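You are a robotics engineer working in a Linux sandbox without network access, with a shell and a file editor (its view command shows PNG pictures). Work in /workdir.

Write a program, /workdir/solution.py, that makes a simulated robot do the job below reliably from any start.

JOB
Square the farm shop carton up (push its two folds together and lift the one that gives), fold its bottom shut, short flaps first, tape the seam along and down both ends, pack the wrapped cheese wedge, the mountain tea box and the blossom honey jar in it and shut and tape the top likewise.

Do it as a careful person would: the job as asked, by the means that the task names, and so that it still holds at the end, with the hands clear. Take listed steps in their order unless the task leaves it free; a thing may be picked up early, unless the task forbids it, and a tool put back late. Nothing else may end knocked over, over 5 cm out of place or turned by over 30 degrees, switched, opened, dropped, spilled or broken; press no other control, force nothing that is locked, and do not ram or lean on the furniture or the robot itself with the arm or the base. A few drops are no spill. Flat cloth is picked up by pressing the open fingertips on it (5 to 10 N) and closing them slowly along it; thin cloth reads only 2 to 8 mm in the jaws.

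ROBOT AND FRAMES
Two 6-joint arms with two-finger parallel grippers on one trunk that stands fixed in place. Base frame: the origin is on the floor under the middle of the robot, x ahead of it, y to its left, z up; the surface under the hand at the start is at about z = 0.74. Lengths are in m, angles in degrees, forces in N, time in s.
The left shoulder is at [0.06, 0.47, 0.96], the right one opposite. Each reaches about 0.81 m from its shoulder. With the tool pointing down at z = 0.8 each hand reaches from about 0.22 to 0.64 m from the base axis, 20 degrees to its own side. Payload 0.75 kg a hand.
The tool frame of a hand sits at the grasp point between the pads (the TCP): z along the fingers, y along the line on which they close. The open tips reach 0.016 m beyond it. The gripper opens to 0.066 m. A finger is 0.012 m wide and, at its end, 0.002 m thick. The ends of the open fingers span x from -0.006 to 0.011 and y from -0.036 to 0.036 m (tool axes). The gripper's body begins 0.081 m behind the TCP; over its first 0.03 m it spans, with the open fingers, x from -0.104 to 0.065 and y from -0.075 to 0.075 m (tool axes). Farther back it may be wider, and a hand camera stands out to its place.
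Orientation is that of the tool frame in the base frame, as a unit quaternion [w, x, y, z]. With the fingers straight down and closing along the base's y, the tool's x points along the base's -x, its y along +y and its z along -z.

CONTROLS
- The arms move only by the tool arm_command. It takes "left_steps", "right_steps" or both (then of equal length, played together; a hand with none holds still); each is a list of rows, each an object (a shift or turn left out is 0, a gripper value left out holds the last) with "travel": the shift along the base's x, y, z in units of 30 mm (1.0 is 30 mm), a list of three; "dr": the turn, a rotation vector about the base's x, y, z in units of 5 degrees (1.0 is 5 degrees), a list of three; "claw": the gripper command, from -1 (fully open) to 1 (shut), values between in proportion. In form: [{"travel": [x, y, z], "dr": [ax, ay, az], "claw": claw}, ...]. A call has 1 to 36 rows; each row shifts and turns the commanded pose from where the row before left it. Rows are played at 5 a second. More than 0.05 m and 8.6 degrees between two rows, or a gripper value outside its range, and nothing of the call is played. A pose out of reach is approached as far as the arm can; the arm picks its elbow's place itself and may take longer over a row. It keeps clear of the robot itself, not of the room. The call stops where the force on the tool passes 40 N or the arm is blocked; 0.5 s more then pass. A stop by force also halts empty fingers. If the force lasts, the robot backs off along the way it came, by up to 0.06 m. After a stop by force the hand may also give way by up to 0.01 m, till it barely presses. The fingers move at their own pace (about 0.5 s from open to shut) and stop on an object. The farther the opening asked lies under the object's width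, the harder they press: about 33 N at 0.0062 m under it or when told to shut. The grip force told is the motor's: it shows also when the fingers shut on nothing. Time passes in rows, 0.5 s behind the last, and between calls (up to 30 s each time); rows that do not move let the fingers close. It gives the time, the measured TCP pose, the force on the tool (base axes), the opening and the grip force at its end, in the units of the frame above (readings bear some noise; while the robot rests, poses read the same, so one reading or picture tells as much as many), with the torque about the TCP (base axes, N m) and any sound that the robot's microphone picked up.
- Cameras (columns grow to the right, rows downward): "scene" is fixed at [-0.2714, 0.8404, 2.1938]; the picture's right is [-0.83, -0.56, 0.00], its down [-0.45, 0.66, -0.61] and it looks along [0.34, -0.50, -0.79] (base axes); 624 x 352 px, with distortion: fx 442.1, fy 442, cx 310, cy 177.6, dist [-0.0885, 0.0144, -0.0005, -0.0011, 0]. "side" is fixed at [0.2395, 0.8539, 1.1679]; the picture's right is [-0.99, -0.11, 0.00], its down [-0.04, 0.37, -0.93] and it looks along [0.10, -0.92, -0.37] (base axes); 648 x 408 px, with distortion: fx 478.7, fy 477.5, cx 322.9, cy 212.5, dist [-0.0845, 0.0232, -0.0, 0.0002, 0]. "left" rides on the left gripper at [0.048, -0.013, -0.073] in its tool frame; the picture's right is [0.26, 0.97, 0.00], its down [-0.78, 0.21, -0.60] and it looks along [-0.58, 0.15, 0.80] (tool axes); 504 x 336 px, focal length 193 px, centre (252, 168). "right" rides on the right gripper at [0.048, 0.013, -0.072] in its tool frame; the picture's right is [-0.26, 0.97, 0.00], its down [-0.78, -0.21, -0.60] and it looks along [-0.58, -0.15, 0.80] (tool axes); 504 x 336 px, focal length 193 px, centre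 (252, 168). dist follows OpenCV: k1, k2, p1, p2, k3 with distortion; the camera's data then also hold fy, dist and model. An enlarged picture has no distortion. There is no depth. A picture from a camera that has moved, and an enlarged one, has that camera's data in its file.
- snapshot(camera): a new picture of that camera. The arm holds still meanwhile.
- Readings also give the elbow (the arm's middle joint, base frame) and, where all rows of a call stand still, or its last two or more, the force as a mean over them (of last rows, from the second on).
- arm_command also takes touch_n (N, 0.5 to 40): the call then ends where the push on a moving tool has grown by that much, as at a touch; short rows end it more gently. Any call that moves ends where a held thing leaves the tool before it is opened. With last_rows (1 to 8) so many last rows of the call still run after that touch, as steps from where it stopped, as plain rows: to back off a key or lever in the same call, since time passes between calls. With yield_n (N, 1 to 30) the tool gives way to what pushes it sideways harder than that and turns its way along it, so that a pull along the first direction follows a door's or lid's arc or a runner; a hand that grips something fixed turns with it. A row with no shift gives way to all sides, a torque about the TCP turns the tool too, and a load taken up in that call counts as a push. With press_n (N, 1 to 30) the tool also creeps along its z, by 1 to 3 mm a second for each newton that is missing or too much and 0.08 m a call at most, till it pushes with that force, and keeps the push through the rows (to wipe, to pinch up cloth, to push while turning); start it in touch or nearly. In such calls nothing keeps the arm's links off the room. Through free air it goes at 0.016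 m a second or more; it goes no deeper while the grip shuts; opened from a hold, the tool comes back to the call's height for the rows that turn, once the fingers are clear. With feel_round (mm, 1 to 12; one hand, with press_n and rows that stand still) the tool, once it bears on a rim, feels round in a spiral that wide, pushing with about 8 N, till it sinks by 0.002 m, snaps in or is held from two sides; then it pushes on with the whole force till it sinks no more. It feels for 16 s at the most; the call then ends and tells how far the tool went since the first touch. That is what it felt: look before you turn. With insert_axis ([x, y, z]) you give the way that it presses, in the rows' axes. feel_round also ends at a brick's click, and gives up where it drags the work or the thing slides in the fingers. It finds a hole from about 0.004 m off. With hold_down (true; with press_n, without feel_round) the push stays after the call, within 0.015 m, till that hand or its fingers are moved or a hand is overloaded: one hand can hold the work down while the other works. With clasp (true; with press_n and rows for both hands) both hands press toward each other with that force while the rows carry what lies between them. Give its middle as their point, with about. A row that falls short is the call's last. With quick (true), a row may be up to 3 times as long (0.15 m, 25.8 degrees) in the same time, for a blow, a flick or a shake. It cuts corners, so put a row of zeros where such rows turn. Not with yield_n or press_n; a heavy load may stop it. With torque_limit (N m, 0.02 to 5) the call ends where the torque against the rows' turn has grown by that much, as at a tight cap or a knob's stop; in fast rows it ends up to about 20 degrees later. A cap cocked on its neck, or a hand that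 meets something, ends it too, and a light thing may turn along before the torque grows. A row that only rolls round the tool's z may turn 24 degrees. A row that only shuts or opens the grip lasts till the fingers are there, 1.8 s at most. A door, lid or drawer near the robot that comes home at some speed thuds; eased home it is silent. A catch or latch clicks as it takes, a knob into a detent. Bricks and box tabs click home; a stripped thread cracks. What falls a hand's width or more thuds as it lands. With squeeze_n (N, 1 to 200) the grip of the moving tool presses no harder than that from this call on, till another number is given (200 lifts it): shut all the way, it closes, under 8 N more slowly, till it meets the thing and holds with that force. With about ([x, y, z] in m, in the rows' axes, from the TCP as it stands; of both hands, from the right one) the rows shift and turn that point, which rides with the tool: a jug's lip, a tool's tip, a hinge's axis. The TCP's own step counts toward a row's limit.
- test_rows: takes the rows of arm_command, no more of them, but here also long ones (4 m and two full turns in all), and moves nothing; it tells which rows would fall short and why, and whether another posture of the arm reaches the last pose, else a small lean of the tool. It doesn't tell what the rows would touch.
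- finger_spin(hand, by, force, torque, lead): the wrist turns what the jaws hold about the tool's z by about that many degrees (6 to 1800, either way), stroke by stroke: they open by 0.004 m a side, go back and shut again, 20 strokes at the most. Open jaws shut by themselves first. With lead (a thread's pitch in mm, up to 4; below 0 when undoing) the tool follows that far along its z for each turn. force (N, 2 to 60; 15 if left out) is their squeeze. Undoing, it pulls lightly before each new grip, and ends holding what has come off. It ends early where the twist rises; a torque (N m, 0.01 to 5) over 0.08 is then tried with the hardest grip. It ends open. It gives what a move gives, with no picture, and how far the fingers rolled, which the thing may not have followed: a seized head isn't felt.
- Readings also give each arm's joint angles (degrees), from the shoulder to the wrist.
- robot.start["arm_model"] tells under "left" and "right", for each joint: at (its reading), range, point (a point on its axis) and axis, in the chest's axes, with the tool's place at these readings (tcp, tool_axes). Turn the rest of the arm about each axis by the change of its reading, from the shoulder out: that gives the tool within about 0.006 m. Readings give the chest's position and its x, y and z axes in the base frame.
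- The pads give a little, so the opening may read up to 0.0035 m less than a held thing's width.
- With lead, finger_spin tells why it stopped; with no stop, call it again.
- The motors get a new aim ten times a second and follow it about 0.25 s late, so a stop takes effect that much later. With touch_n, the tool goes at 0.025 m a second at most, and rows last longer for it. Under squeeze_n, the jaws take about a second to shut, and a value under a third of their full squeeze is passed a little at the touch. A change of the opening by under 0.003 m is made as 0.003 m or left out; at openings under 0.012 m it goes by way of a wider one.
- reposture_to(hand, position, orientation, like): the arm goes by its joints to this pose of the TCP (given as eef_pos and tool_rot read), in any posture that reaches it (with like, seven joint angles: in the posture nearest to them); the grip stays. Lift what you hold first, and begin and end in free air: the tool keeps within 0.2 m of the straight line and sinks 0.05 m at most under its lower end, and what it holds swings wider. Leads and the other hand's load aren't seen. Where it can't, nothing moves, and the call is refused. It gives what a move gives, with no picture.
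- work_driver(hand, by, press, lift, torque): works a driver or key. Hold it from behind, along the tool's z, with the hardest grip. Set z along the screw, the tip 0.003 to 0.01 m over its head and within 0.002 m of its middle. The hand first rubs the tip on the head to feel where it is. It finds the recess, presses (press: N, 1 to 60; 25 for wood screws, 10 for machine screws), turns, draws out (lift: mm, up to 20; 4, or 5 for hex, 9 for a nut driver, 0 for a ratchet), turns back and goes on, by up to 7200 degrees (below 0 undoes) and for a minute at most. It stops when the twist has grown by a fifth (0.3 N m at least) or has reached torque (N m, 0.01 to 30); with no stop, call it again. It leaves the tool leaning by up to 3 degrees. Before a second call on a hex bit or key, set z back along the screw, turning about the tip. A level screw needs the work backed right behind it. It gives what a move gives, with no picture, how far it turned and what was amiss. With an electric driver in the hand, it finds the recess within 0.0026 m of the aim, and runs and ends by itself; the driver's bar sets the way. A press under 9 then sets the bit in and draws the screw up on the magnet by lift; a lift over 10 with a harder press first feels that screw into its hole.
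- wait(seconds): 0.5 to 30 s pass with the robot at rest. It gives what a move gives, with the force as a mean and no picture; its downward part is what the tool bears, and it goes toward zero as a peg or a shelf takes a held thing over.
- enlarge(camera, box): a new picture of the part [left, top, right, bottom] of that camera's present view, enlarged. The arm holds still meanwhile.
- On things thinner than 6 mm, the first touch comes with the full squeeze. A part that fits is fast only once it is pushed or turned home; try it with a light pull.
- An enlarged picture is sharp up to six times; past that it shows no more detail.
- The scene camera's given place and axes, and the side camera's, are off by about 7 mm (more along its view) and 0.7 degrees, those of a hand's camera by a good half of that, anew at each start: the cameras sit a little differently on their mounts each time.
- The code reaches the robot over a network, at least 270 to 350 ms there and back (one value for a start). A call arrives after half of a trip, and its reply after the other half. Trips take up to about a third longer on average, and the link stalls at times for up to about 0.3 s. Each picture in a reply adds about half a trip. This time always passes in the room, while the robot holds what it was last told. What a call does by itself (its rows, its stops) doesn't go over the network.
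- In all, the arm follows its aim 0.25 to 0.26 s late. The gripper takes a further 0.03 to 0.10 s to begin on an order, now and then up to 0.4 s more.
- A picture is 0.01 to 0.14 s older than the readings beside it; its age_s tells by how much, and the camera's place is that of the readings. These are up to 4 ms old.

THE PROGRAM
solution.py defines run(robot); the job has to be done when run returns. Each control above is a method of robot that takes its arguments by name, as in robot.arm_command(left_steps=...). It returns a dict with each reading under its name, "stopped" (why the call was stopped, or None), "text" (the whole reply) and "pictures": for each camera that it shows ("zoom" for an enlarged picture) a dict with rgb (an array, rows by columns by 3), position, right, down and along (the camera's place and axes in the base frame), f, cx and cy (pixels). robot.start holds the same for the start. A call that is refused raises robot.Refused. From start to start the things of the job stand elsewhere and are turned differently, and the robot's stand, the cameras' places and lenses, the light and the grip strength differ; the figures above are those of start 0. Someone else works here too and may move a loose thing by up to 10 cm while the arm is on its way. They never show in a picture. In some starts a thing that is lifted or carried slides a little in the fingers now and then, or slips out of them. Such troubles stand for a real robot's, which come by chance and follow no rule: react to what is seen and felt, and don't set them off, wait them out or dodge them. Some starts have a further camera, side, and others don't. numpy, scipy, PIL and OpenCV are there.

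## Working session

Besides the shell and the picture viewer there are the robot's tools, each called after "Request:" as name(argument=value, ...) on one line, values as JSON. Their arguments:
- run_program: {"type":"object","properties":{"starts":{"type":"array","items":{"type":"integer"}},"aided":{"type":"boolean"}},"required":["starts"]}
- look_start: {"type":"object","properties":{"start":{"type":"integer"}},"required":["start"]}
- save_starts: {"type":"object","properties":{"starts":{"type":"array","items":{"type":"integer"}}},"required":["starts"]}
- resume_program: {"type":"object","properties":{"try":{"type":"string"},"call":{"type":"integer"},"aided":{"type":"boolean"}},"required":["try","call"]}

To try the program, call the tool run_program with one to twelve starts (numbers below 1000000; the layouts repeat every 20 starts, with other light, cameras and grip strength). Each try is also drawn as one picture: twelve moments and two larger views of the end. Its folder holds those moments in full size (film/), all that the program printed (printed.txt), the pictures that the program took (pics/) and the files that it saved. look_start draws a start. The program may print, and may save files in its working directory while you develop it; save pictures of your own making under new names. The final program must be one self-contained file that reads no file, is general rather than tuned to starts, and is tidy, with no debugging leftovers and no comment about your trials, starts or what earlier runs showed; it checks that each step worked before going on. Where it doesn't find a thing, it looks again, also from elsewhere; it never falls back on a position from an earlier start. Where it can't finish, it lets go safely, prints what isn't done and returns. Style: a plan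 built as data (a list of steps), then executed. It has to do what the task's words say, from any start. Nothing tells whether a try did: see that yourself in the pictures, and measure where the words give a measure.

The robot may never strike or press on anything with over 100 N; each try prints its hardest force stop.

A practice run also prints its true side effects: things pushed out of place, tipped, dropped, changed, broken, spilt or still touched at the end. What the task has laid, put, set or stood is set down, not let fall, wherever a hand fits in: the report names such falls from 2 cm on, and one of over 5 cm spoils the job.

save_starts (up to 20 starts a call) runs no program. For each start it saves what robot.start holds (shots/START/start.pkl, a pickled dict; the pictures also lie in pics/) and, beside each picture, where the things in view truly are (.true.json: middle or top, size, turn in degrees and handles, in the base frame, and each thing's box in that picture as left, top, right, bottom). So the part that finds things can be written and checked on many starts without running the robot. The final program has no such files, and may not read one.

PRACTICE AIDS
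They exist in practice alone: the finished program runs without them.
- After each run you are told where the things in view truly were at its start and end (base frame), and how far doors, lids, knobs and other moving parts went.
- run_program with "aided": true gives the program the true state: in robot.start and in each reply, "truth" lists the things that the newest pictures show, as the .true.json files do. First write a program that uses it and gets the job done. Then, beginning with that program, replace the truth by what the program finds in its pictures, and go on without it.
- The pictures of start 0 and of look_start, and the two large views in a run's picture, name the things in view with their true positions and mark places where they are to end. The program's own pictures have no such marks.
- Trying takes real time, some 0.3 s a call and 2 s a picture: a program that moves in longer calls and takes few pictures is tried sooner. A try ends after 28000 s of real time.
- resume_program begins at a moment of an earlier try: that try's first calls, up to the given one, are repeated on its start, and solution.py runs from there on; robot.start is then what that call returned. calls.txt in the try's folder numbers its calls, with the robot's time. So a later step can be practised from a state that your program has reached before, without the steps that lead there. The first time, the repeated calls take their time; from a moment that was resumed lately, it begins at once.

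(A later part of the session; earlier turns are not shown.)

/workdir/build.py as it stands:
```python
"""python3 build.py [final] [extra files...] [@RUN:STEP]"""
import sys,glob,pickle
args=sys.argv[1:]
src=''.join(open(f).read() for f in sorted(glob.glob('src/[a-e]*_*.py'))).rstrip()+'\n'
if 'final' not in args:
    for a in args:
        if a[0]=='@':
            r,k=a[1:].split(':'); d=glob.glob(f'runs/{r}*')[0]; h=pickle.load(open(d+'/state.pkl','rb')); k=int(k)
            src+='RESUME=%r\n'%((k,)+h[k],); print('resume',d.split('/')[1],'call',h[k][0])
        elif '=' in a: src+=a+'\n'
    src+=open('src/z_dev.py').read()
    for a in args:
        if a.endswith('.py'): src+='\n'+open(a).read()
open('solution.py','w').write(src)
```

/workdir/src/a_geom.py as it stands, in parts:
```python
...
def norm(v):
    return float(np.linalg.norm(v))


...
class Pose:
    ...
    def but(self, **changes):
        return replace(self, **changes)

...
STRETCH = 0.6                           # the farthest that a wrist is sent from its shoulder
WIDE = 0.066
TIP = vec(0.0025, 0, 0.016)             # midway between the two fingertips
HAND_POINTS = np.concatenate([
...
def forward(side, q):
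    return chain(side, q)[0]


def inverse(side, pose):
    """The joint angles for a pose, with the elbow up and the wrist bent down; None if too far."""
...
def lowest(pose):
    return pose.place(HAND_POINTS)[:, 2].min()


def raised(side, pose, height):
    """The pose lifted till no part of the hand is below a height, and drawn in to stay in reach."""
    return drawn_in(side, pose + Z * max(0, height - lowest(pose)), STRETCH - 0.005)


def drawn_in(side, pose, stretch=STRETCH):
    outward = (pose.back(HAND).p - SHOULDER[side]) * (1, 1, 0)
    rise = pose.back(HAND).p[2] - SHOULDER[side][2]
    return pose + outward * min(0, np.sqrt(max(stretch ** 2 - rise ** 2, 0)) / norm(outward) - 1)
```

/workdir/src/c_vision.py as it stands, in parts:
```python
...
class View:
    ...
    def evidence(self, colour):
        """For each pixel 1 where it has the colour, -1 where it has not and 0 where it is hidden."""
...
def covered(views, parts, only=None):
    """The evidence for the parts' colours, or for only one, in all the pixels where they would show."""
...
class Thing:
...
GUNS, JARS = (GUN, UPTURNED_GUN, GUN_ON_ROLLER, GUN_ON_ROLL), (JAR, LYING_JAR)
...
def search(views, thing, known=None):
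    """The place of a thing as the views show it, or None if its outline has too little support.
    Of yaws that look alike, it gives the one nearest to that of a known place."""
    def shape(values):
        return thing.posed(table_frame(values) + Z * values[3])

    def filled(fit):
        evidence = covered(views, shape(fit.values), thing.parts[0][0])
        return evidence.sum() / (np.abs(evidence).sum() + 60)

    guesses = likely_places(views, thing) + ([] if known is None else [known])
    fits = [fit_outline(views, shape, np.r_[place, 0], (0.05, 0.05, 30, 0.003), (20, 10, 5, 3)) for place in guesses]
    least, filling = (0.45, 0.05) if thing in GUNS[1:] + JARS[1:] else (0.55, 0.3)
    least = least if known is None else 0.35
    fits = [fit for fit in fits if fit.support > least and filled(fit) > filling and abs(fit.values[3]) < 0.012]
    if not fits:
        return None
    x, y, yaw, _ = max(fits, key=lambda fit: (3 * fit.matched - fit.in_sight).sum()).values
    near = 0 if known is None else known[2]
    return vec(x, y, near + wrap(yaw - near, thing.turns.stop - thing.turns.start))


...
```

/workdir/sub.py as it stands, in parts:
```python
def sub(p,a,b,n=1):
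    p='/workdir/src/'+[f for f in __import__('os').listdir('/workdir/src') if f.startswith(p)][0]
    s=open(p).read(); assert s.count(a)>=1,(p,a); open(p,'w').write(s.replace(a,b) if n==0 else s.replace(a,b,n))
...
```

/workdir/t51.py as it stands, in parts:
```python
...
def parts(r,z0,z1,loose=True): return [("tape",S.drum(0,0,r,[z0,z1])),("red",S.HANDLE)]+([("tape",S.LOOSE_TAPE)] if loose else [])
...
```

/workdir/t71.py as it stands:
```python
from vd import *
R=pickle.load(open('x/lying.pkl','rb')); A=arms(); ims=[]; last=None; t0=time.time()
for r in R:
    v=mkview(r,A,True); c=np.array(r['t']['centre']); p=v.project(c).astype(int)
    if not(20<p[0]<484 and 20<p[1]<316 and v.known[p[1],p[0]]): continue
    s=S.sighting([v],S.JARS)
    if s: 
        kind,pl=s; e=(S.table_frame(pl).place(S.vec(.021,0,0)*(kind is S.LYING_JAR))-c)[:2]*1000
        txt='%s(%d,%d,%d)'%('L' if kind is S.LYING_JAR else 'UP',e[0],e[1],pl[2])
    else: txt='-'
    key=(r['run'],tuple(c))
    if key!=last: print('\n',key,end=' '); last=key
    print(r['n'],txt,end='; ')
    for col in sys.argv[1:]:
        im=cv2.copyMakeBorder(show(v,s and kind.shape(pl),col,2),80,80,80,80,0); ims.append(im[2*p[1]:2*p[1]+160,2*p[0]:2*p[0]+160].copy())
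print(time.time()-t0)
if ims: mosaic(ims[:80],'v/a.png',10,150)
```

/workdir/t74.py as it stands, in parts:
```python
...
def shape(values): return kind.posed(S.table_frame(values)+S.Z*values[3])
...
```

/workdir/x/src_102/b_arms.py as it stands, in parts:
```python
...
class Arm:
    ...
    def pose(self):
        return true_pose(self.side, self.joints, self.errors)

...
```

View /workdir/v/a.png

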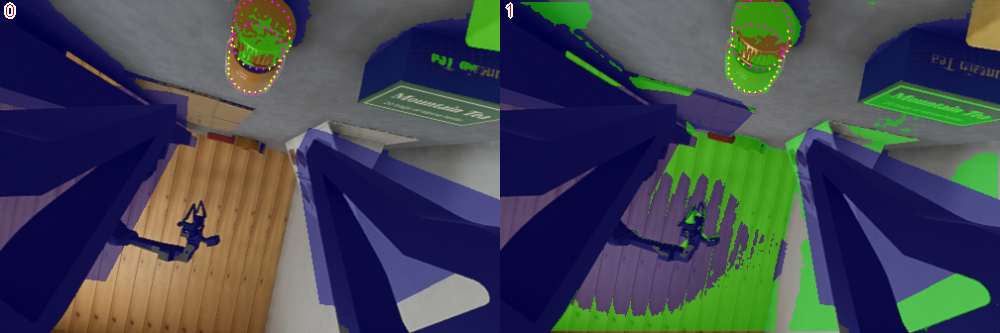

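```bash
cd /workdir && cat > x/e69.py <<'E'
from sub import *
sub('c','''        evidence = covered(views, shape(fit.values), thing.parts[0][0])
        return evidence.sum() / (np.abs(evidence).sum() + 60)
''','''        evidence = covered(views, shape(fit.values), "red" if thing in GUNS else None)
        return evidence.sum() / (np.abs(evidence).sum() + 60)

    def expected(fit):
        return known is not None and norm(fit.values[:2] - known[:2]) < 0.04
''')
sub('c','''    least = least if known is None else 0.35
    fits = [fit for fit in fits if fit.support > least and filled(fit) > filling and abs(fit.values[3]) < 0.012]
''','''    fits = [fit for fit in fits if fit.support > (0.35 if expected(fit) else least)
            and filled(fit) > filling and abs(fit.values[3]) < 0.012]
''')
sub('a','''    return drawn_in(side, pose + Z * max(0, height - lowest(pose)), STRETCH - 0.005)
''','''    pose = drawn_in(side, pose + Z * max(0, height - lowest(pose)), STRETCH - 0.005)
    q = inverse(side, pose)
    if q is None or q[4] < WRIST_BEND:
        return pose
    eased = forward(side, np.r_[q[:4], WRIST_BEND, q[5]])
    return pose.but(p=eased.p, R=eased.R)
''')
sub('a','''WIDE = 0.066
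''','''WRIST_BEND = 123                        # the most that it is bent
WIDE = 0.066
''')
E
PYTHONPATH=. python3 x/e69.py && python3 t71.py | sed 's/np.float64//g'; python3 build.py; python3 dry2.py 0 5 9 14 | grep -v "^The carton is\|^calls\|^Not done\|^Could" | tail; cat src/d3_carton.py
```

```text
 ('102_start28', ((0.269), (-0.123), (0.765))) 93 L(9,-2,53); 96 L(10,0,60); 98 -; 104 -; 112 L(9,-2,54); 115 -; 117 -; 123 -; 131 L(10,-3,51); 
 ('103_start13', ((0.464), (-0.014), (0.765))) 132 L(3,-4,-2); 133 L(-1,-8,-11); 137 L(4,-3,6); 139 L(2,-6,-6); 142 L(-3,-8,-7); 144 L(-3,-8,-6); 
 ('103_start13', ((0.333), (0.131), (0.765))) 194 -; 196 L(3,-4,-70); 198 L(2,-4,-70); 200 L(5,-4,-68); 202 L(4,-5,-72); 206 L(5,-4,-67); 210 L(2,-3,-73); 
 ('103_start2', ((0.432), (0.186), (0.765))) 121 -; 123 L(7,-5,-70); 125 L(5,0,-71); 129 L(6,0,-66); 135 L(5,1,-67); 137 L(5,0,-69); 139 L(6,0,-67); 141 L(5,1,-69); 
 ('103_start8', ((0.393), (0.059), (0.765))) 116 UP(-5,3,0); 117 L(6,0,-150); 121 UP(-10,14,0); 123 L(7,0,-151); 126 L(5,-1,-150); 128 L(6,-1,-151); 132 L(9,1,-152); 134 UP(-5,16,0); 136 L(7,0,-152); 139 L(5,-1,-152); 6.264772176742554
   == 8 fold the bottom's !!! c107 ['gap 0.026']
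5 cpu 8 clock 1357
   == 5 fold the bottom's !!! c91 ['gap 0.027']
   == 8 fold the bottom's !!! c105 ['gap 0.026']
9 cpu 8 clock 1350
   == 5 fold the bottom's !!! c92 ['gap 0.027']
   == 8 fold the bottom's !!! c106 ['gap 0.026']
14 cpu 7 clock 1345
   == 5 fold the bottom's !!! c92 ['gap 0.027']
   == 8 fold the bottom's !!! c106 ['gap 0.026']


# ---------------------------------------------------------------------------------------------
# Steps: squaring the carton and turning it
# ---------------------------------------------------------------------------------------------

END, FLANK = 0.113, 0.078               # from the squared carton's middle to its walls' outer faces


def centre_carton(job):
    """Slides the flat carton between the arms with the fingertips on its top."""
    rig = job.rig

    def pins(place, lift):
        return {side: table_frame(place) @ tips_at((0.02, along, 0.011 + lift),
                                                   rz(-place[2]) @ leaning(-55 * SIDES[side], 18, -20 * SIDES[side]),
                                                   opening=0) for side, along in holds.items()}

    job.places.pop(FLAT_CARTON, None)
    depth = 0.002
    for _ in range(7):
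        place = job.lying[:3]
        if norm((place - SQUARING_PLACE)[:2]) < 0.012 and abs(place[2]) < 4 or job.lying[3] > 15:
            return
        holds = {"left": 0.12, "right": -0.1}
        if not all(reachable(side, pose, pose + Z * 0.05) for side, pose in pins(place, 0).items()):
            holds = {"right": 0.12}
        rig.travel({**PARK, **pins(place, 0.05)}, above=CARRYING)
        rig.move(pins(place, 0.012), rest=2)
        path = [place + (SQUARING_PLACE - place) * (min(2 * share, 1), share, share) for share in np.linspace(0, 1, 7)]
        pressed = [{side: pose.but(push=Z * -4) for side, pose in pins(stop, -depth).items()} for stop in path]
        if not rig.move(*pressed, step=0.008, rest=2, free=0, must=False):
            depth -= 0.006
        rig.move({side: rig[side].aim.but(push=np.zeros(3)) + Z * 0.05 for side in holds}, step=0.015, free=0)
        measure_lying(job)
        if norm(job.lying[:2] - place[:2]) < 0.006:
            depth += 0.003
    raise Failed("the flat carton could not be brought between the arms")


def square_carton(job):
    """Pushes the folds together and lifts the right one, which gives. The walls are bent well past
    square, since they spring back."""
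    rig = job.rig

    def stop(out, height, lean=24):
        return frame @ tips_at((0, LENGTH + out, height), leaning(-90, lean, 90), vec(0.008, 0, 0.016), opening=WIDE)

    def lifter(y, height):
        return frame @ tips_at((0, y, height), leaning(90, 12, 0), vec(0.0025, -WIDE / 2, 0.016), opening=WIDE)

    def arc(angle, out=0.0):
        lead = np.interp(angle, (10, 30, 60, 90, 104), (0.028, 0.008, 0.004, -0.003, -0.006))
        drop = np.interp(angle, (10, 45, 104), (0, 0.012, 0.006))
        return lifter(lead - (WIDTH + out) * cos(angle), 0.003 - drop + (WIDTH + out) * sin(angle))

    def presser(angle, lift, press=4, opening=0.03):
        """The fingertips on the upper wall, since the rear one would wedge in the closing fold."""
        lean = np.interp(angle, (106, 130), (-6, 10))
        point = (0, WIDE - opening / 2 - WIDTH * cos(angle),
                 2 * BOARD + WIDTH * sin(angle) + abs(sin(lean)) * opening / 2 + lift)
        return {"right": frame @ tips_at(point, leaning(90, lean, 0), opening=opening, push=Z * -press)}

    def both(angle):
        return {"left": stop(0.006, np.interp(angle, (20, 60), (0.0005, 0.007)), np.interp(angle, (20, 80), (24, 38))),
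                "right": arc(angle)}

    def resistance():
        return -rig["right"].lag @ frame.R[:, 1]

    def part_layers(height):
        """The layers only part where the fingertip meets the fold at the right height. Returns 0 if
        they have, 1 if it was too low and lifted them both, and -1 if it slid over them."""
        rig.travel({"left": stop(0.006, 0.06), "right": lifter(-WIDTH - 0.015, 0.06)}, above=CARRYING)
        rig.move({"left": stop(0.006, 0.02), "right": lifter(-WIDTH - 0.01, 0.02)}, rest=2)
        rig.move({"left": stop(0.006, 0.01), "right": lifter(-WIDTH - 0.01, height)}, step=0.005, rest=2)
        rig.move({"left": stop(0.006, 0.0005)}, step=0.005, free=0)
        rig.move({"right": lifter(0.04 - WIDTH, height)}, step=0.006, rest=1, free=0)
        if resistance() < 0.008:
            return -1
        rig.move({"right": lifter(0.04 - WIDTH, 0.03)}, step=0.005, rest=1, free=0)
        if rig.move(*map(both, (20, 30, 40, 50)), step=0.01, rest=1, free=0, must=False) and resistance() < 0.028:
            return 0
        rig.move(*map(both, (40, 30, 20)), *({"right": lifter(y - WIDTH, height)} for y in (0.02, -0.01)),
                 step=0.01, free=0)
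        return 1

    height = 0.0075
    for _ in range(8):
        corner = job.lying[3]
        frame = table_frame(job.lying) @ Pose(Y * (WIDTH * cos(corner) - LENGTH) / 2, np.eye(3))
        if corner < 15:
            corner, miss = 50, part_layers(height)
            if miss:
                height += 0.0015 * miss
                measure_lying(job)
                centre_carton(job)
                continue
        else:
            rig.travel({"left": stop(0.05, 0.1), "right": arc(corner, 0.04) + frame.R @ Y * -0.02}, above=0.95)
            rig.move({"left": stop(0.015, 0.008), "right": arc(corner) + frame.R @ Y * -0.02}, step=0.015, rest=2)
            frame = table_frame(SQUARING_PLACE + Y * (WIDTH - LENGTH) / 2)
            rig.move({"left": stop(0.006, 0.008), "right": arc(corner) + Y * -0.01}, step=0.008, free=0)
        rig.move(*map(both, np.r_[corner + 10:100:10, 104]), step=0.01, free=0)
        rig.move(*(presser(104, -0.004, opening=opening) for opening in np.linspace(WIDE, 0.03, 7)), swing=3, free=0)
        rig.move({"left": stop(0.02, 0.015, 38), **presser(106, -0.004)}, {"left": stop(0.14, 0.08)}, free=0)
        rig.move(*(presser(angle, -0.004) for angle in (115, 125, 137)), step=0.008, rest=8, free=0)
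        rig.move(*(presser(angle, lift, 0) for angle, lift in ((125, 0.002), (110, 0.006), (95, 0.015), (90, 0.05))),
                 step=0.008, free=0)
        measure_lying(job)
        if job.lying[3] > 80:
            return
    raise Failed("the carton would not open out")


def clasp(middle, yaw, half, roll, offset, tilt=0, twists=(0, 0), force=0):
    """Both hands' poses with their open fingertips on two opposite walls, half apart from the
    middle and rolled about the line between them. Twisted against each other about that line,
    the hands do not let the carton swivel on one fingertip of each."""
    frame = Pose(middle, rz(yaw) @ ry(-roll))
    spot = TIP - X * 0.0055 * np.clip(tilt / 6, -1, 1)
    return {side: frame @ tips_at(offset + s * half * Y, ry(twist) @ np.array([Z, -s * X, -s * Y]).T @ ry(tilt), spot,
                                  opening=WIDE, push=rz(yaw) @ Y * -s * force)
            for (side, s), twist in zip(SIDES.items(), twists)}


def stand_bottom_up(job):
    """Clasps the lying carton by its short walls and stands it on its top flaps."""
    if job.carton:
        measure_carton(job)
        return
    rig, middle, yaw = job.rig, lying_frame(*job.lying).p, job.lying[2]
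    goal, tight = vec(0.39, -0.05, BOTTOM_UP), END - 0.009

    def hands(middle, yaw, half, roll):
        return clasp(middle, yaw, half, roll, vec(0.016, 0, 0.02))

    rig.travel(hands(middle + Z * 0.07, yaw, END + 0.06, 90), above=0.88)
    rig.move(hands(middle, yaw, END + 0.05, 90), hands(middle, yaw, END + 0.012, 90), rest=2)
    rig.move(hands(middle, yaw, END + 0.005, 90), step=0.005, rest=1)
    rig.move(hands(middle, yaw, tight, 90), step=0.004, rest=2, free=0)
    rig.move(hands(middle + Z * 0.03, yaw, tight, 90),
             *(hands(goal + Z * 0.0435, 0, tight, roll) for roll in range(90, -1, -10)), step=0.015, swing=6, free=0)
    rig.move(hands(goal, 0, tight, 0), hands(goal, 0, END + 0.01, 0), step=0.005, rest=1, free=0)
    rig.move(hands(goal + Z * 0.03, 0, END + 0.07, 0), step=0.015)
    job.carton = Pose(goal, rz(90))
    measure_carton(job)


def turn_to_work_place(job):
    """Pinches the near long flap and turns the carton till its seam points away from the robot."""
    rig = job.rig
    pinch = Pose(vec(0, FLANK - BOARD / 2, LONG_HINGE + 0.02), rz(180) @ DOWN, 0.04)
    start = np.r_[job.carton.p[:2], 120 + wrap(heading(job.carton.R[:, 0]) - 120, 180)]
    goal = WORK_PLACE + Z * (WORK_YAW + 180)
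    path = [table_frame(start + (goal - start) * share) @ (pinch + Z * (BOTTOM_UP - TABLE))
            for share in np.linspace(0, 1, 9)]
    rig.travel({"right": path[0] + Z * 0.09}, above=ALOFT)
    rig.move({"right": path[0]}, step=0.02, rest=2)
    if rig.grip("right", 0, 15) > 0.008:
        raise Failed("the carton's flap is not between the fingers")
    rig.move(*({"right": pose.but(opening=None)} for pose in path[1:]), swing=5, rest=2, free=0)
    rig.grip("right", 0.03)
    rig.move({"right": raised("right", path[-1].but(opening=None), ALOFT)}, step=0.02)
    job.carton = Pose(WORK_PLACE + Z * BOTTOM_UP, rz(WORK_YAW))
    measure_carton(job, (0, 95, 0, 95))


def place_carton(job):
    """If the standing carton has strayed from the work place, slides it back by its long walls."""
    def hands(share, gap, lift=0.0, force=0):
        middle = start.p + (WORK_PLACE - start.p) * (share, share, 0) + Z * lift
        return clasp(middle, yaw + (WORK_YAW - yaw) * share, FLANK + gap, 180, Z * -0.011, 18, (0, 33), force)

    rig = job.rig
    for _ in range(3):
        start, yaw = job.carton, heading(job.carton.R[:, 0])
        if norm((start.p - WORK_PLACE)[:2]) < 0.028 and abs(yaw - WORK_YAW) < 7:
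            return
        rig.travel(hands(0, 0.075, 0.06), above=start.p[2] + 0.14)
        rig.move(hands(0, 0.04), hands(0, 0.01), step=0.02, rest=2)
        rig.move(hands(0, -0.002, force=8), step=0.003, rest=1, free=0)
        rig.move(*(hands(share, -0.002, force=8) for share in np.linspace(0, 1, 6)), hands(1, 0.012),
                 step=0.006, swing=3, free=0)
        rig.move(hands(1, 0.04), hands(1, 0.075, 0.06), step=0.02)
        job.carton = Pose(WORK_PLACE + Z * start.p[2], rz(WORK_YAW))
        measure_carton(job)
    raise Failed("the carton could not be brought back to the work place")


def turning_frame(x, y, yaw, roll):
    """The carton's frame as it rests on its top flaps, on an end or on its bottom."""
    return Pose(vec(x, y, np.interp(roll, (0, 90, 180), (BOTTOM_UP, TABLE + END, UPRIGHT))), rz(yaw) @ ry(-roll))


def measure_turning(job):
    """The half-taped carton's place, and by how much it has been turned over: as far as intended,
    or half way."""
    guesses = [np.r_[job.carton.p[:2], heading(job.carton.R[:, 0]), roll]
               for roll in (0 if job.carton.p[2] > UPRIGHT else 180, 90)]
    *place, roll = fit_carton(watch(job.rig), lambda values: carton_parts(turning_frame(*values), 90, [90] * 4),
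                              guesses, (0.03, 0.03, 10, 0.1))
    return *place, round(roll)


def turn_over(job, x, y, yaw, start):
    """Clasps the carton by its long walls, about its centre of mass, and turns it onto its bottom."""
    rig, middle = job.rig, turning_frame(x, y, yaw, start).p
    air, goal = vec(0.37, -0.05, 0.935), WORK_PLACE + Z * (UPRIGHT + 0.002)

    def hands(middle, yaw, gap, roll, tilt, force=0):
        return clasp(middle, yaw, FLANK + gap, roll, Z * -0.011, tilt, (-12, 33), force)

    def held(middle, yaw, roll, tilt):
        return hands(middle, yaw, -0.001, roll, tilt, 9)

    tilt = -16 * cos(start)
    rig.travel(hands(middle + Z * 0.06, yaw, 0.05, start, tilt * 1.25), above=0.9)
    rig.move(hands(middle, yaw, 0.03, start, tilt), hands(middle, yaw, 0.01, start, tilt), rest=2)
    rig.move(hands(middle, yaw, 0.004, start, tilt), step=0.005, rest=1)
    rig.move(held(middle, yaw, start, tilt), step=0.001, rest=2, free=0)
    rig.move(held(middle + Z * 0.03, yaw, start, tilt * 0.7), *(held(air, 0, roll, 0) for roll in range(start, 181, 10)),
             held(goal + Z * 0.06, WORK_YAW, 180, 18), held(goal + Z * 0.02, WORK_YAW, 180, 18),
             step=0.015, swing=5, free=0)
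    job.carton, job.flaps = Pose(WORK_PLACE + Z * UPRIGHT, rz(WORK_YAW)), (0, 0, 0, 0)
    rig.move(held(goal, WORK_YAW, 180, 18), hands(goal, WORK_YAW, 0.012, 180, 18), step=0.004, free=0)
    rig.move(hands(goal + Z * 0.03, WORK_YAW, 0.042, 180, 20), hands(goal + Z * 0.16, WORK_YAW, 0.052, 160, 10),
             step=0.02)


def turn_upright(job):
    for _ in range(4):
        x, y, yaw, roll = measure_turning(job)
        if roll == 180:
            job.carton = Pose(vec(x, y, UPRIGHT), rz(yaw))
            return
        turn_over(job, x, y, yaw, roll)
    raise Failed("the carton would not turn over")
```

```bash
cd /workdir && rm -rf x/src_105 && cp -r src x/src_105 && python3 build.py && cat st.sh
```

```text
#!/bin/bash
for d in runs/$1_*; do echo "$(basename $d): $(grep '^==' $d/log.txt | tail -1)"; grep -h "FAILED\|Error\|TEXT [^N]\|thud" $d/log.txt | cut -c1-${W:-190}; done
```

Request:
run_program(starts=[40,43,44,45,47,50,51,52,54,56,57,58], aided=true)

```text
start 40: the program ran to its end; ended at 1459 s after 563 calls; force stops 0; side effects: none; picture: runs/105_start40/film.png
truly, at the start (base frame, m): farm shop carton middle [0.41, -0.09, 0.742], turned -112.0 degrees; wrapped cheese wedge middle [0.308, 0.318, 0.76], turned -118.0 degrees; farm shop carton inside top [0.369, -0.073, 0.818], turned -112.0 degrees; mountain tea box middle [0.448, 0.152, 0.76], turned 60.0 degrees; blossom honey jar middle [0.26, 0.132, 0.771], turned -87.0 degrees; farm shop carton front bottom flap middle [0.328, -0.056, 0.742], turned to 0.0 degrees (shut 90.0, open 0.0); farm shop carton left bottom flap middle [0.345, -0.025, 0.748], turned to 0.0 degrees (shut 90.0, open 0.0); farm shop carton back bottom flap middle [0.272, -0.195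, 0.751], turned to 0.0 degrees (shut 90.0, open 0.0); farm shop carton left wall middle [0.423, -0.057, 0.748], turned to 2.0 degrees (shut 90.0, open 0.0); farm shop carton back wall middle [0.354, -0.229, 0.751], turned to 178.0 degrees (shut 90.0, open 0.0); farm shop carton front top flap middle [0.493, -0.123, 0.742], turned to 0.0 degrees (shut 90.0, open 0.0); farm shop carton left top flap middle [0.502, -0.089, 0.748], turned to 0.0 degrees (shut 90.0, open 0.0); farm shop carton back top flap middle [0.436, -0.262, 0.751], turned to 0.0 degrees (shut 90.0, open 0.0); leaflet middle [0.66, -0.177, 0.873], turned -91.0 degrees
truly, at the end (base frame, m): farm shop carton middle [0.359, -0.078, 0.792], turned 164.0 degrees; wrapped cheese wedge middle [0.438, -0.03, 0.767], turned -105.0 degrees; farm shop carton inside top [0.38, -0.004, 0.748], turned 164.0 degrees; mountain tea box middle [0.318, 0.011, 0.767], turned -105.0 degrees; blossom honey jar middle [0.377, -0.008, 0.775], turned -104.0 degrees; red tape gun middle [0.37, -0.51, 0.769], turned 24.0 degrees; farm shop carton front top flap middle [0.37, -0.041, 0.843], turned to 90.3 degrees (shut 90.0, open 0.0)
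truly, parts that move: farm shop carton front bottom flap turns from 90 (shut) to 0 (open) degrees: 0 at the start, -1 to 90.4 on the way, 90 at the end; farm shop carton left bottom flap turns from 90 (shut) to 0 (open) degrees: 0 at the start, 0 to 151.9 on the way, 89.7 at the end; farm shop carton back bottom flap turns from 90 (shut) to 0 (open) degrees: 0 at the start, 0 to 90.4 on the way, 90 at the end; farm shop carton left wall turns from 90 (shut) to 0 (open) degrees: 2 at the start, 2 to 135 on the way, 92.4 at the end; farm shop carton back wall turns from 90 (shut) to 0 (open) degrees: 178 at the start, 45 to 178 on the way, 87.6 at the end; farm shop carton front top flap turns from 90 (shut) to 0 (open) degrees: 0 at the start, -63.8 to 90.3 on the way, 90.3 at the end; farm shop carton left top flap turns from 90 (shut) to 0 (open) degrees: 0 at the start, 0 to 131.9 on the way, 90 at the end; farm shop carton back top flap turns from 90 (shut) to 0 (open) degrees: 0 at the start, -64 to 90.3 on the way, 90.3 at the end
The carton is packed and taped.
calls 563

start 43: the program ran to its end; ended at 1697 s after 628 calls; force stops 0; side effects: none; picture: runs/105_start43/film.png
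truly, at the start (base frame, m): farm shop carton middle [0.387, -0.204, 0.742], turned -103.0 degrees; wrapped cheese wedge middle [0.381, 0.008, 0.76], turned -59.0 degrees; farm shop carton inside top [0.343, -0.194, 0.818], turned -103.0 degrees; mountain tea box middle [0.609, 0.056, 0.76], turned 54.0 degrees; blossom honey jar middle [0.504, 0.011, 0.771], turned -97.0 degrees; farm shop carton back wall middle [0.353, -0.35, 0.751], turned to 178.0 degrees (shut 90.0, open 0.0); farm shop carton back bottom flap middle [0.266, -0.33, 0.751], turned to 0.0 degrees (shut 90.0, open 0.0); farm shop carton back top flap middle [0.439, -0.37, 0.751], turned to 0.0 degrees (shut 90.0, open 0.0); farm shop carton front bottom flap middle [0.3, -0.184, 0.742], turned to 0.0 degrees (shut 90.0, open 0.0); farm shop carton left wall middle [0.395, -0.17, 0.748], turned to 2.0 degrees (shut 90.0, open 0.0); farm shop carton left bottom flap middle [0.312, -0.151, 0.748], turned to 0.0 degrees (shut 90.0, open 0.0); farm shop carton front top flap middle [0.473, -0.224, 0.742], turned to 0.0 degrees (shut 90.0, open 0.0); farm shop carton left top flap middle [0.477, -0.189, 0.748], turned to 0.0 degrees (shut 90.0, open 0.0); leaflet middle [0.691, -0.281, 0.873], turned -90.0 degrees; red tape gun middle [0.391, -0.624, 0.769], turned 11.0 degrees
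truly, at the end (base frame, m): farm shop carton middle [0.34, -0.07, 0.792], turned 161.0 degrees; wrapped cheese wedge middle [0.423, -0.027, 0.767], turned -106.0 degrees; mountain tea box middle [0.299, 0.022, 0.767], turned -110.0 degrees; blossom honey jar middle [0.365, 0.0, 0.774], turned -117.0 degrees; red tape gun middle [0.392, -0.623, 0.769], turned 12.0 degrees; farm shop carton back top flap middle [0.384, 0.037, 0.843], turned to 90.3 degrees (shut 90.0, open 0.0); farm shop carton back wall middle [0.396, 0.073, 0.792], turned to 87.6 degrees (shut 90.0, open 0.0); farm shop carton front top flap middle [0.353, -0.034, 0.843], turned to 90.2 degrees (shut 90.0, open 0.0)
truly, parts that move: farm shop carton back wall turns from 90 (shut) to 0 (open) degrees: 178 at the start, 45 to 178 on the way, 87.6 at the end; farm shop carton back bottom flap turns from 90 (shut) to 0 (open) degrees: 0 at the start, 0 to 90.5 on the way, 90 at the end; farm shop carton back top flap turns from 90 (shut) to 0 (open) degrees: 0 at the start, -66.1 to 90.3 on the way, 90.3 at the end; farm shop carton front bottom flap turns from 90 (shut) to 0 (open) degrees: 0 at the start, -1.3 to 90.4 on the way, 90 at the end; farm shop carton left wall turns from 90 (shut) to 0 (open) degrees: 2 at the start, 2 to 135 on the way, 92.4 at the end; farm shop carton left bottom flap turns from 90 (shut) to 0 (open) degrees: 0 at the start, 0 to 156.2 on the way, 89.7 at the end; farm shop carton front top flap turns from 90 (shut) to 0 (open) degrees: 0 at the start, -61.6 to 90.3 on the way, 90.2 at the end; farm shop carton left top flap turns from 90 (shut) to 0 (open) degrees: 0 at the start, 0 to 132 on the way, 90 at the end
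The carton is packed and taped.
calls 628

start 44: the program ran to its end; ended at 1598 s after 600 calls; force stops 0; side effects: none; picture: runs/105_start44/film.png
truly, at the start (base frame, m): farm shop carton middle [0.299, -0.181, 0.742], turned -84.0 degrees; wrapped cheese wedge middle [0.395, 0.15, 0.76], turned 57.0 degrees; farm shop carton inside top [0.254, -0.186, 0.818], turned -84.0 degrees; mountain tea box middle [0.557, -0.071, 0.76], turned -159.0 degrees; blossom honey jar middle [0.281, 0.178, 0.771], turned -70.0 degrees; farm shop carton back top flap middle [0.404, -0.32, 0.751], turned to 0.0 degrees (shut 90.0, open 0.0); farm shop carton front top flap middle [0.387, -0.171, 0.742], turned to 0.0 degrees (shut 90.0, open 0.0); farm shop carton left top flap middle [0.379, -0.137, 0.748], turned to 0.0 degrees (shut 90.0, open 0.0); farm shop carton back wall middle [0.316, -0.33, 0.751], turned to 178.0 degrees (shut 90.0, open 0.0); farm shop carton left wall middle [0.295, -0.147, 0.748], turned to 2.0 degrees (shut 90.0, open 0.0); leaflet middle [0.664, -0.371, 0.873], turned -91.0 degrees; farm shop carton back bottom flap middle [0.227, -0.34, 0.751], turned to 0.0 degrees (shut 90.0, open 0.0); farm shop carton front bottom flap middle [0.21, -0.191, 0.742], turned to 0.0 degrees (shut 90.0, open 0.0); farm shop carton left bottom flap middle [0.21, -0.156, 0.748], turned to 0.0 degrees (shut 90.0, open 0.0)
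truly, at the end (base frame, m): farm shop carton middle [0.328, -0.067, 0.792], turned 158.0 degrees; wrapped cheese wedge middle [0.415, -0.027, 0.767], turned -109.0 degrees; farm shop carton inside top [0.357, 0.004, 0.748], turned 158.0 degrees; mountain tea box middle [0.296, 0.027, 0.767], turned 72.0 degrees; blossom honey jar middle [0.358, 0.001, 0.775], turned -94.0 degrees; red tape gun middle [0.42, -0.664, 0.769], turned -1.0 degrees; leaflet middle [0.664, -0.371, 0.873], turned -91.0 degrees; farm shop carton back top flap middle [0.378, 0.038, 0.843], turned to 90.3 degrees (shut 90.0, open 0.0); farm shop carton back wall middle [0.392, 0.073, 0.792], turned to 87.6 degrees (shut 90.0, open 0.0); farm shop carton right top flap middle [0.291, 0.029, 0.839], turned to 90.0 degrees (shut 90.0, open 0.0)
truly, parts that move: farm shop carton back top flap turns from 90 (shut) to 0 (open) degrees: 0 at the start, -66.7 to 90.3 on the way, 90.3 at the end; farm shop carton front top flap turns from 90 (shut) to 0 (open) degrees: 0 at the start, -63.1 to 90.3 on the way, 90.3 at the end; farm shop carton left top flap turns from 90 (shut) to 0 (open) degrees: 0 at the start, 0 to 131.9 on the way, 90 at the end; farm shop carton back wall turns from 90 (shut) to 0 (open) degrees: 178 at the start, 45 to 178 on the way, 87.6 at the end; farm shop carton left wall turns from 90 (shut) to 0 (open) degrees: 2 at the start, 2 to 135 on the way, 92.4 at the end; farm shop carton back bottom flap turns from 90 (shut) to 0 (open) degrees: 0 at the start, 0 to 90.4 on the way, 90 at the end; farm shop carton front bottom flap turns from 90 (shut) to 0 (open) degrees: 0 at the start, -1.4 to 90.4 on the way, 90 at the end; farm shop carton left bottom flap turns from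 90 (shut) to 0 (open) degrees: 0 at the start, 0 to 154.9 on the way, 89.7 at the end
Could not pack the honey jar: the honey jar is not in the carton.
The carton is packed and taped.
calls 600

start 45: the program ran to its end; ended at 1448 s after 554 calls; force stops 0; side effects: none; picture: runs/105_start45/film.png
truly, at the start (base frame, m): farm shop carton middle [0.309, -0.172, 0.742], turned -93.0 degrees; wrapped cheese wedge middle [0.353, 0.135, 0.76], turned 111.0 degrees; farm shop carton inside top [0.265, -0.169, 0.818], turned -93.0 degrees; mountain tea box middle [0.5, 0.139, 0.76], turned -84.0 degrees; blossom honey jar middle [0.383, -0.007, 0.771], turned 144.0 degrees; farm shop carton left wall middle [0.311, -0.137, 0.748], turned to 2.0 degrees (shut 90.0, open 0.0); farm shop carton left top flap middle [0.396, -0.142, 0.748], turned to 0.0 degrees (shut 90.0, open 0.0); farm shop carton left bottom flap middle [0.227, -0.132, 0.748], turned to 0.0 degrees (shut 90.0, open 0.0); farm shop carton front top flap middle [0.398, -0.177, 0.742], turned to 0.0 degrees (shut 90.0, open 0.0); farm shop carton front bottom flap middle [0.221, -0.167, 0.742], turned to 0.0 degrees (shut 90.0, open 0.0); farm shop carton back top flap middle [0.389, -0.327, 0.751], turned to 0.0 degrees (shut 90.0, open 0.0); farm shop carton back wall middle [0.3, -0.322, 0.751], turned to 178.0 degrees (shut 90.0, open 0.0); farm shop carton right top flap middle [0.383, -0.362, 0.744], turned to -0.0 degrees (shut 90.0, open 0.0); farm shop carton right wall middle [0.298, -0.357, 0.744], turned to 2.0 degrees (shut 90.0, open 0.0); farm shop carton back bottom flap middle [0.212, -0.316, 0.751], turned to 0.0 degrees (shut 90.0, open 0.0); farm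 shop carton right bottom flap middle [0.213, -0.352, 0.744], turned to -0.0 degrees (shut 90.0, open 0.0)
truly, at the end (base frame, m): farm shop carton middle [0.346, -0.08, 0.792], turned 163.0 degrees; wrapped cheese wedge middle [0.426, -0.03, 0.767], turned -102.0 degrees; farm shop carton inside top [0.369, -0.007, 0.748], turned 163.0 degrees; mountain tea box middle [0.306, 0.008, 0.767], turned -107.0 degrees; blossom honey jar middle [0.367, -0.014, 0.775], turned 128.0 degrees; red tape gun middle [0.41, -0.622, 0.769], turned 28.0 degrees; farm shop carton front top flap middle [0.357, -0.044, 0.843], turned to 90.3 degrees (shut 90.0, open 0.0)
truly, parts that move: farm shop carton left wall turns from 90 (shut) to 0 (open) degrees: 2 at the start, 2 to 135 on the way, 92 at the end; farm shop carton left top flap turns from 90 (shut) to 0 (open) degrees: 0 at the start, 0 to 131.9 on the way, 90 at the end; farm shop carton left bottom flap turns from 90 (shut) to 0 (open) degrees: 0 at the start, 0 to 157.8 on the way, 89.7 at the end; farm shop carton front top flap turns from 90 (shut) to 0 (open) degrees: 0 at the start, -60.2 to 90.3 on the way, 90.3 at the end; farm shop carton front bottom flap turns from 90 (shut) to 0 (open) degrees: 0 at the start, -0.4 to 90.4 on the way, 90 at the end; farm shop carton back top flap turns from 90 (shut) to 0 (open) degrees: 0 at the start, -69.1 to 90.3 on the way, 90.3 at the end; farm shop carton back wall turns from 90 (shut) to 0 (open) degrees: 178 at the start, 45 to 178 on the way, 88 at the end; farm shop carton right top flap turns from 90 (shut) to 0 (open) degrees: -0 at the start, -0 to 132.3 on the way, 90 at the end
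The carton is packed and taped.
calls 554

start 47: the program ran to its end; ended at 1501 s after 574 calls; force stops 0; side effects: none; picture: runs/105_start47/film.png
truly, at the start (base frame, m): farm shop carton middle [0.375, -0.125, 0.742], turned -90.0 degrees; wrapped cheese wedge middle [0.433, 0.128, 0.76], turned 156.0 degrees; farm shop carton inside top [0.33, -0.125, 0.818], turned -90.0 degrees; mountain tea box middle [0.33, 0.269, 0.76], turned 179.0 degrees; blossom honey jar middle [0.332, 0.026, 0.771], turned 93.0 degrees; farm shop carton left bottom flap middle [0.29, -0.09, 0.748], turned to 0.0 degrees (shut 90.0, open 0.0); farm shop carton left wall middle [0.375, -0.09, 0.748], turned to 2.0 degrees (shut 90.0, open 0.0); farm shop carton front bottom flap middle [0.286, -0.125, 0.742], turned to 0.0 degrees (shut 90.0, open 0.0); farm shop carton left top flap middle [0.46, -0.09, 0.748], turned to 0.0 degrees (shut 90.0, open 0.0); farm shop carton back bottom flap middle [0.286, -0.275, 0.751], turned to 0.0 degrees (shut 90.0, open 0.0); farm shop carton back wall middle [0.375, -0.275, 0.751], turned to 178.0 degrees (shut 90.0, open 0.0); farm shop carton front top flap middle [0.464, -0.125, 0.742], turned to 0.0 degrees (shut 90.0, open 0.0); farm shop carton right bottom flap middle [0.29, -0.31, 0.744], turned to -0.0 degrees (shut 90.0, open 0.0); farm shop carton right wall middle [0.375, -0.31, 0.744], turned to 2.0 degrees (shut 90.0, open 0.0); farm shop carton back top flap middle [0.464, -0.275, 0.751], turned to 0.0 degrees (shut 90.0, open 0.0); farm shop carton right top flap middle [0.46, -0.31, 0.744], turned to -0.0 degrees (shut 90.0, open 0.0)
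truly, at the end (base frame, m): farm shop carton middle [0.353, -0.074, 0.792], turned 169.0 degrees; wrapped cheese wedge middle [0.429, -0.022, 0.767], turned -99.0 degrees; farm shop carton inside top [0.368, 0.002, 0.748], turned 169.0 degrees; mountain tea box middle [0.305, 0.01, 0.767], turned 81.0 degrees; blossom honey jar middle [0.371, -0.003, 0.775], turned 113.0 degrees; red tape gun middle [0.387, -0.524, 0.769], turned 2.0 degrees; farm shop carton front top flap middle [0.36, -0.036, 0.843], turned to 90.2 degrees (shut 90.0, open 0.0); farm shop carton back wall middle [0.389, 0.076, 0.792], turned to 87.6 degrees (shut 90.0, open 0.0)
truly, parts that move: farm shop carton left bottom flap turns from 90 (shut) to 0 (open) degrees: 0 at the start, 0 to 154.9 on the way, 89.7 at the end; farm shop carton left wall turns from 90 (shut) to 0 (open) degrees: 2 at the start, 2 to 135 on the way, 92.4 at the end; farm shop carton front bottom flap turns from 90 (shut) to 0 (open) degrees: 0 at the start, -0.3 to 90.4 on the way, 90 at the end; farm shop carton left top flap turns from 90 (shut) to 0 (open) degrees: 0 at the start, 0 to 132 on the way, 90 at the end; farm shop carton back bottom flap turns from 90 (shut) to 0 (open) degrees: 0 at the start, 0 to 90.5 on the way, 90 at the end; farm shop carton back wall turns from 90 (shut) to 0 (open) degrees: 178 at the start, 45 to 178 on the way, 87.6 at the end; farm shop carton front top flap turns from 90 (shut) to 0 (open) degrees: 0 at the start, -61.4 to 90.3 on the way, 90.2 at the end; farm shop carton right bottom flap turns from 90 (shut) to 0 (open) degrees: -0 at the start, -0 to 151.4 on the way, 89.7 at the end
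The carton is packed and taped.
calls 574

start 50: the program ran to its end; ended at 1459 s after 563 calls; force stops 0; side effects: none; picture: runs/105_start50/film.png
truly, at the start (base frame, m): farm shop carton middle [0.375, -0.125, 0.742], turned -90.0 degrees; wrapped cheese wedge middle [0.377, 0.276, 0.76], turned -153.0 degrees; farm shop carton inside top [0.33, -0.125, 0.818], turned -90.0 degrees; mountain tea box middle [0.527, 0.107, 0.76], turned -171.0 degrees; blossom honey jar middle [0.384, 0.109, 0.771], turned -175.0 degrees; farm shop carton left bottom flap middle [0.29, -0.09, 0.748], turned to 0.0 degrees (shut 90.0, open 0.0); farm shop carton left wall middle [0.375, -0.09, 0.748], turned to 2.0 degrees (shut 90.0, open 0.0); farm shop carton front bottom flap middle [0.286, -0.125, 0.742], turned to 0.0 degrees (shut 90.0, open 0.0); farm shop carton left top flap middle [0.46, -0.09, 0.748], turned to 0.0 degrees (shut 90.0, open 0.0); farm shop carton back bottom flap middle [0.286, -0.275, 0.751], turned to 0.0 degrees (shut 90.0, open 0.0); farm shop carton front top flap middle [0.464, -0.125, 0.742], turned to 0.0 degrees (shut 90.0, open 0.0); farm shop carton back wall middle [0.375, -0.275, 0.751], turned to 178.0 degrees (shut 90.0, open 0.0); farm shop carton back top flap middle [0.464, -0.275, 0.751], turned to 0.0 degrees (shut 90.0, open 0.0)
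truly, at the end (base frame, m): farm shop carton middle [0.364, -0.08, 0.792], turned 164.0 degrees; wrapped cheese wedge middle [0.443, -0.03, 0.767], turned -104.0 degrees; mountain tea box middle [0.322, 0.01, 0.767], turned 78.0 degrees; blossom honey jar middle [0.387, -0.009, 0.775], turned 166.0 degrees; red tape gun middle [0.399, -0.53, 0.769], turned 7.0 degrees; farm shop carton front top flap middle [0.374, -0.043, 0.843], turned to 90.3 degrees (shut 90.0, open 0.0)
truly, parts that move: farm shop carton left bottom flap turns from 90 (shut) to 0 (open) degrees: 0 at the start, 0 to 154.7 on the way, 89.7 at the end; farm shop carton left wall turns from 90 (shut) to 0 (open) degrees: 2 at the start, 2 to 135 on the way, 92.4 at the end; farm shop carton front bottom flap turns from 90 (shut) to 0 (open) degrees: 0 at the start, -1.1 to 90.4 on the way, 90 at the end; farm shop carton left top flap turns from 90 (shut) to 0 (open) degrees: 0 at the start, 0 to 132 on the way, 90 at the end; farm shop carton back bottom flap turns from 90 (shut) to 0 (open) degrees: 0 at the start, 0 to 90.5 on the way, 90 at the end; farm shop carton front top flap turns from 90 (shut) to 0 (open) degrees: 0 at the start, -64.9 to 90.3 on the way, 90.3 at the end; farm shop carton back wall turns from 90 (shut) to 0 (open) degrees: 178 at the start, 45 to 178 on the way, 87.6 at the end; farm shop carton back top flap turns from 90 (shut) to 0 (open) degrees: 0 at the start, -66.7 to 90.3 on the way, 90.3 at the end
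The carton is packed and taped.
calls 563

start 51: the program ran to its end; ended at 835 s after 307 calls; force stops 3, the hardest at 52 N; side effects: none; picture: runs/105_start51/film.png
truly, at the start (base frame, m): farm shop carton middle [0.333, -0.182, 0.742], turned -89.0 degrees; wrapped cheese wedge middle [0.319, 0.059, 0.76], turned 24.0 degrees; farm shop carton inside top [0.288, -0.182, 0.818], turned -89.0 degrees; mountain tea box middle [0.519, 0.161, 0.76], turned -149.0 degrees; blossom honey jar middle [0.445, 0.037, 0.771], turned 46.0 degrees; farm shop carton back top flap middle [0.423, -0.331, 0.751], turned to 0.0 degrees (shut 90.0, open 0.0); farm shop carton back wall middle [0.334, -0.332, 0.751], turned to 178.0 degrees (shut 90.0, open 0.0); farm shop carton left wall middle [0.332, -0.147, 0.748], turned to 2.0 degrees (shut 90.0, open 0.0); farm shop carton front top flap middle [0.422, -0.181, 0.742], turned to 0.0 degrees (shut 90.0, open 0.0); farm shop carton left top flap middle [0.417, -0.146, 0.748], turned to 0.0 degrees (shut 90.0, open 0.0); farm shop carton back bottom flap middle [0.245, -0.332, 0.751], turned to 0.0 degrees (shut 90.0, open 0.0); farm shop carton left bottom flap middle [0.247, -0.147, 0.748], turned to 0.0 degrees (shut 90.0, open 0.0); farm shop carton front bottom flap middle [0.244, -0.183, 0.742], turned to 0.0 degrees (shut 90.0, open 0.0); leaflet middle [0.749, -0.212, 0.873], turned -107.0 degrees; red tape gun middle [0.574, -0.607, 0.769], turned 18.0 degrees
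truly, at the end (base frame, m): farm shop carton middle [0.343, -0.088, 0.866], turned -15.0 degrees; wrapped cheese wedge middle [0.603, 0.275, 0.76], turned 149.0 degrees; farm shop carton inside top [0.363, -0.013, 0.911], turned -15.0 degrees; mountain tea box middle [0.581, 0.168, 0.76], turned 149.0 degrees; blossom honey jar middle [0.251, 0.22, 0.771], turned 46.0 degrees; farm shop carton back bottom flap middle [0.374, 0.032, 0.94], turned to 53.3 degrees (shut 90.0, open 0.0); farm shop carton left bottom flap middle [0.291, 0.007, 0.91], turned to 94.3 degrees (shut 90.0, open 0.0); farm shop carton front bottom flap middle [0.351, -0.058, 0.94], turned to 53.3 degrees (shut 90.0, open 0.0); red tape gun middle [0.579, -0.618, 0.769], turned 21.0 degrees; farm shop carton back wall middle [0.382, 0.061, 0.866], turned to 89.6 degrees (shut 90.0, open 0.0); farm shop carton right bottom flap middle [0.433, -0.033, 0.911], turned to 92.7 degrees (shut 90.0, open 0.0); farm shop carton left wall middle [0.255, 0.016, 0.866], turned to 90.4 degrees (shut 90.0, open 0.0); farm shop carton back top flap middle [0.382, 0.061, 0.778], turned to 0.6 degrees (shut 90.0, open 0.0); farm shop carton left top flap middle [0.255, 0.016, 0.782], turned to 0.0 degrees (shut 90.0, open 0.0); farm shop carton front top flap middle [0.343, -0.087, 0.778], turned to 0.5 degrees (shut 90.0, open 0.0); leaflet middle [0.749, -0.212, 0.873], turned -107.0 degrees
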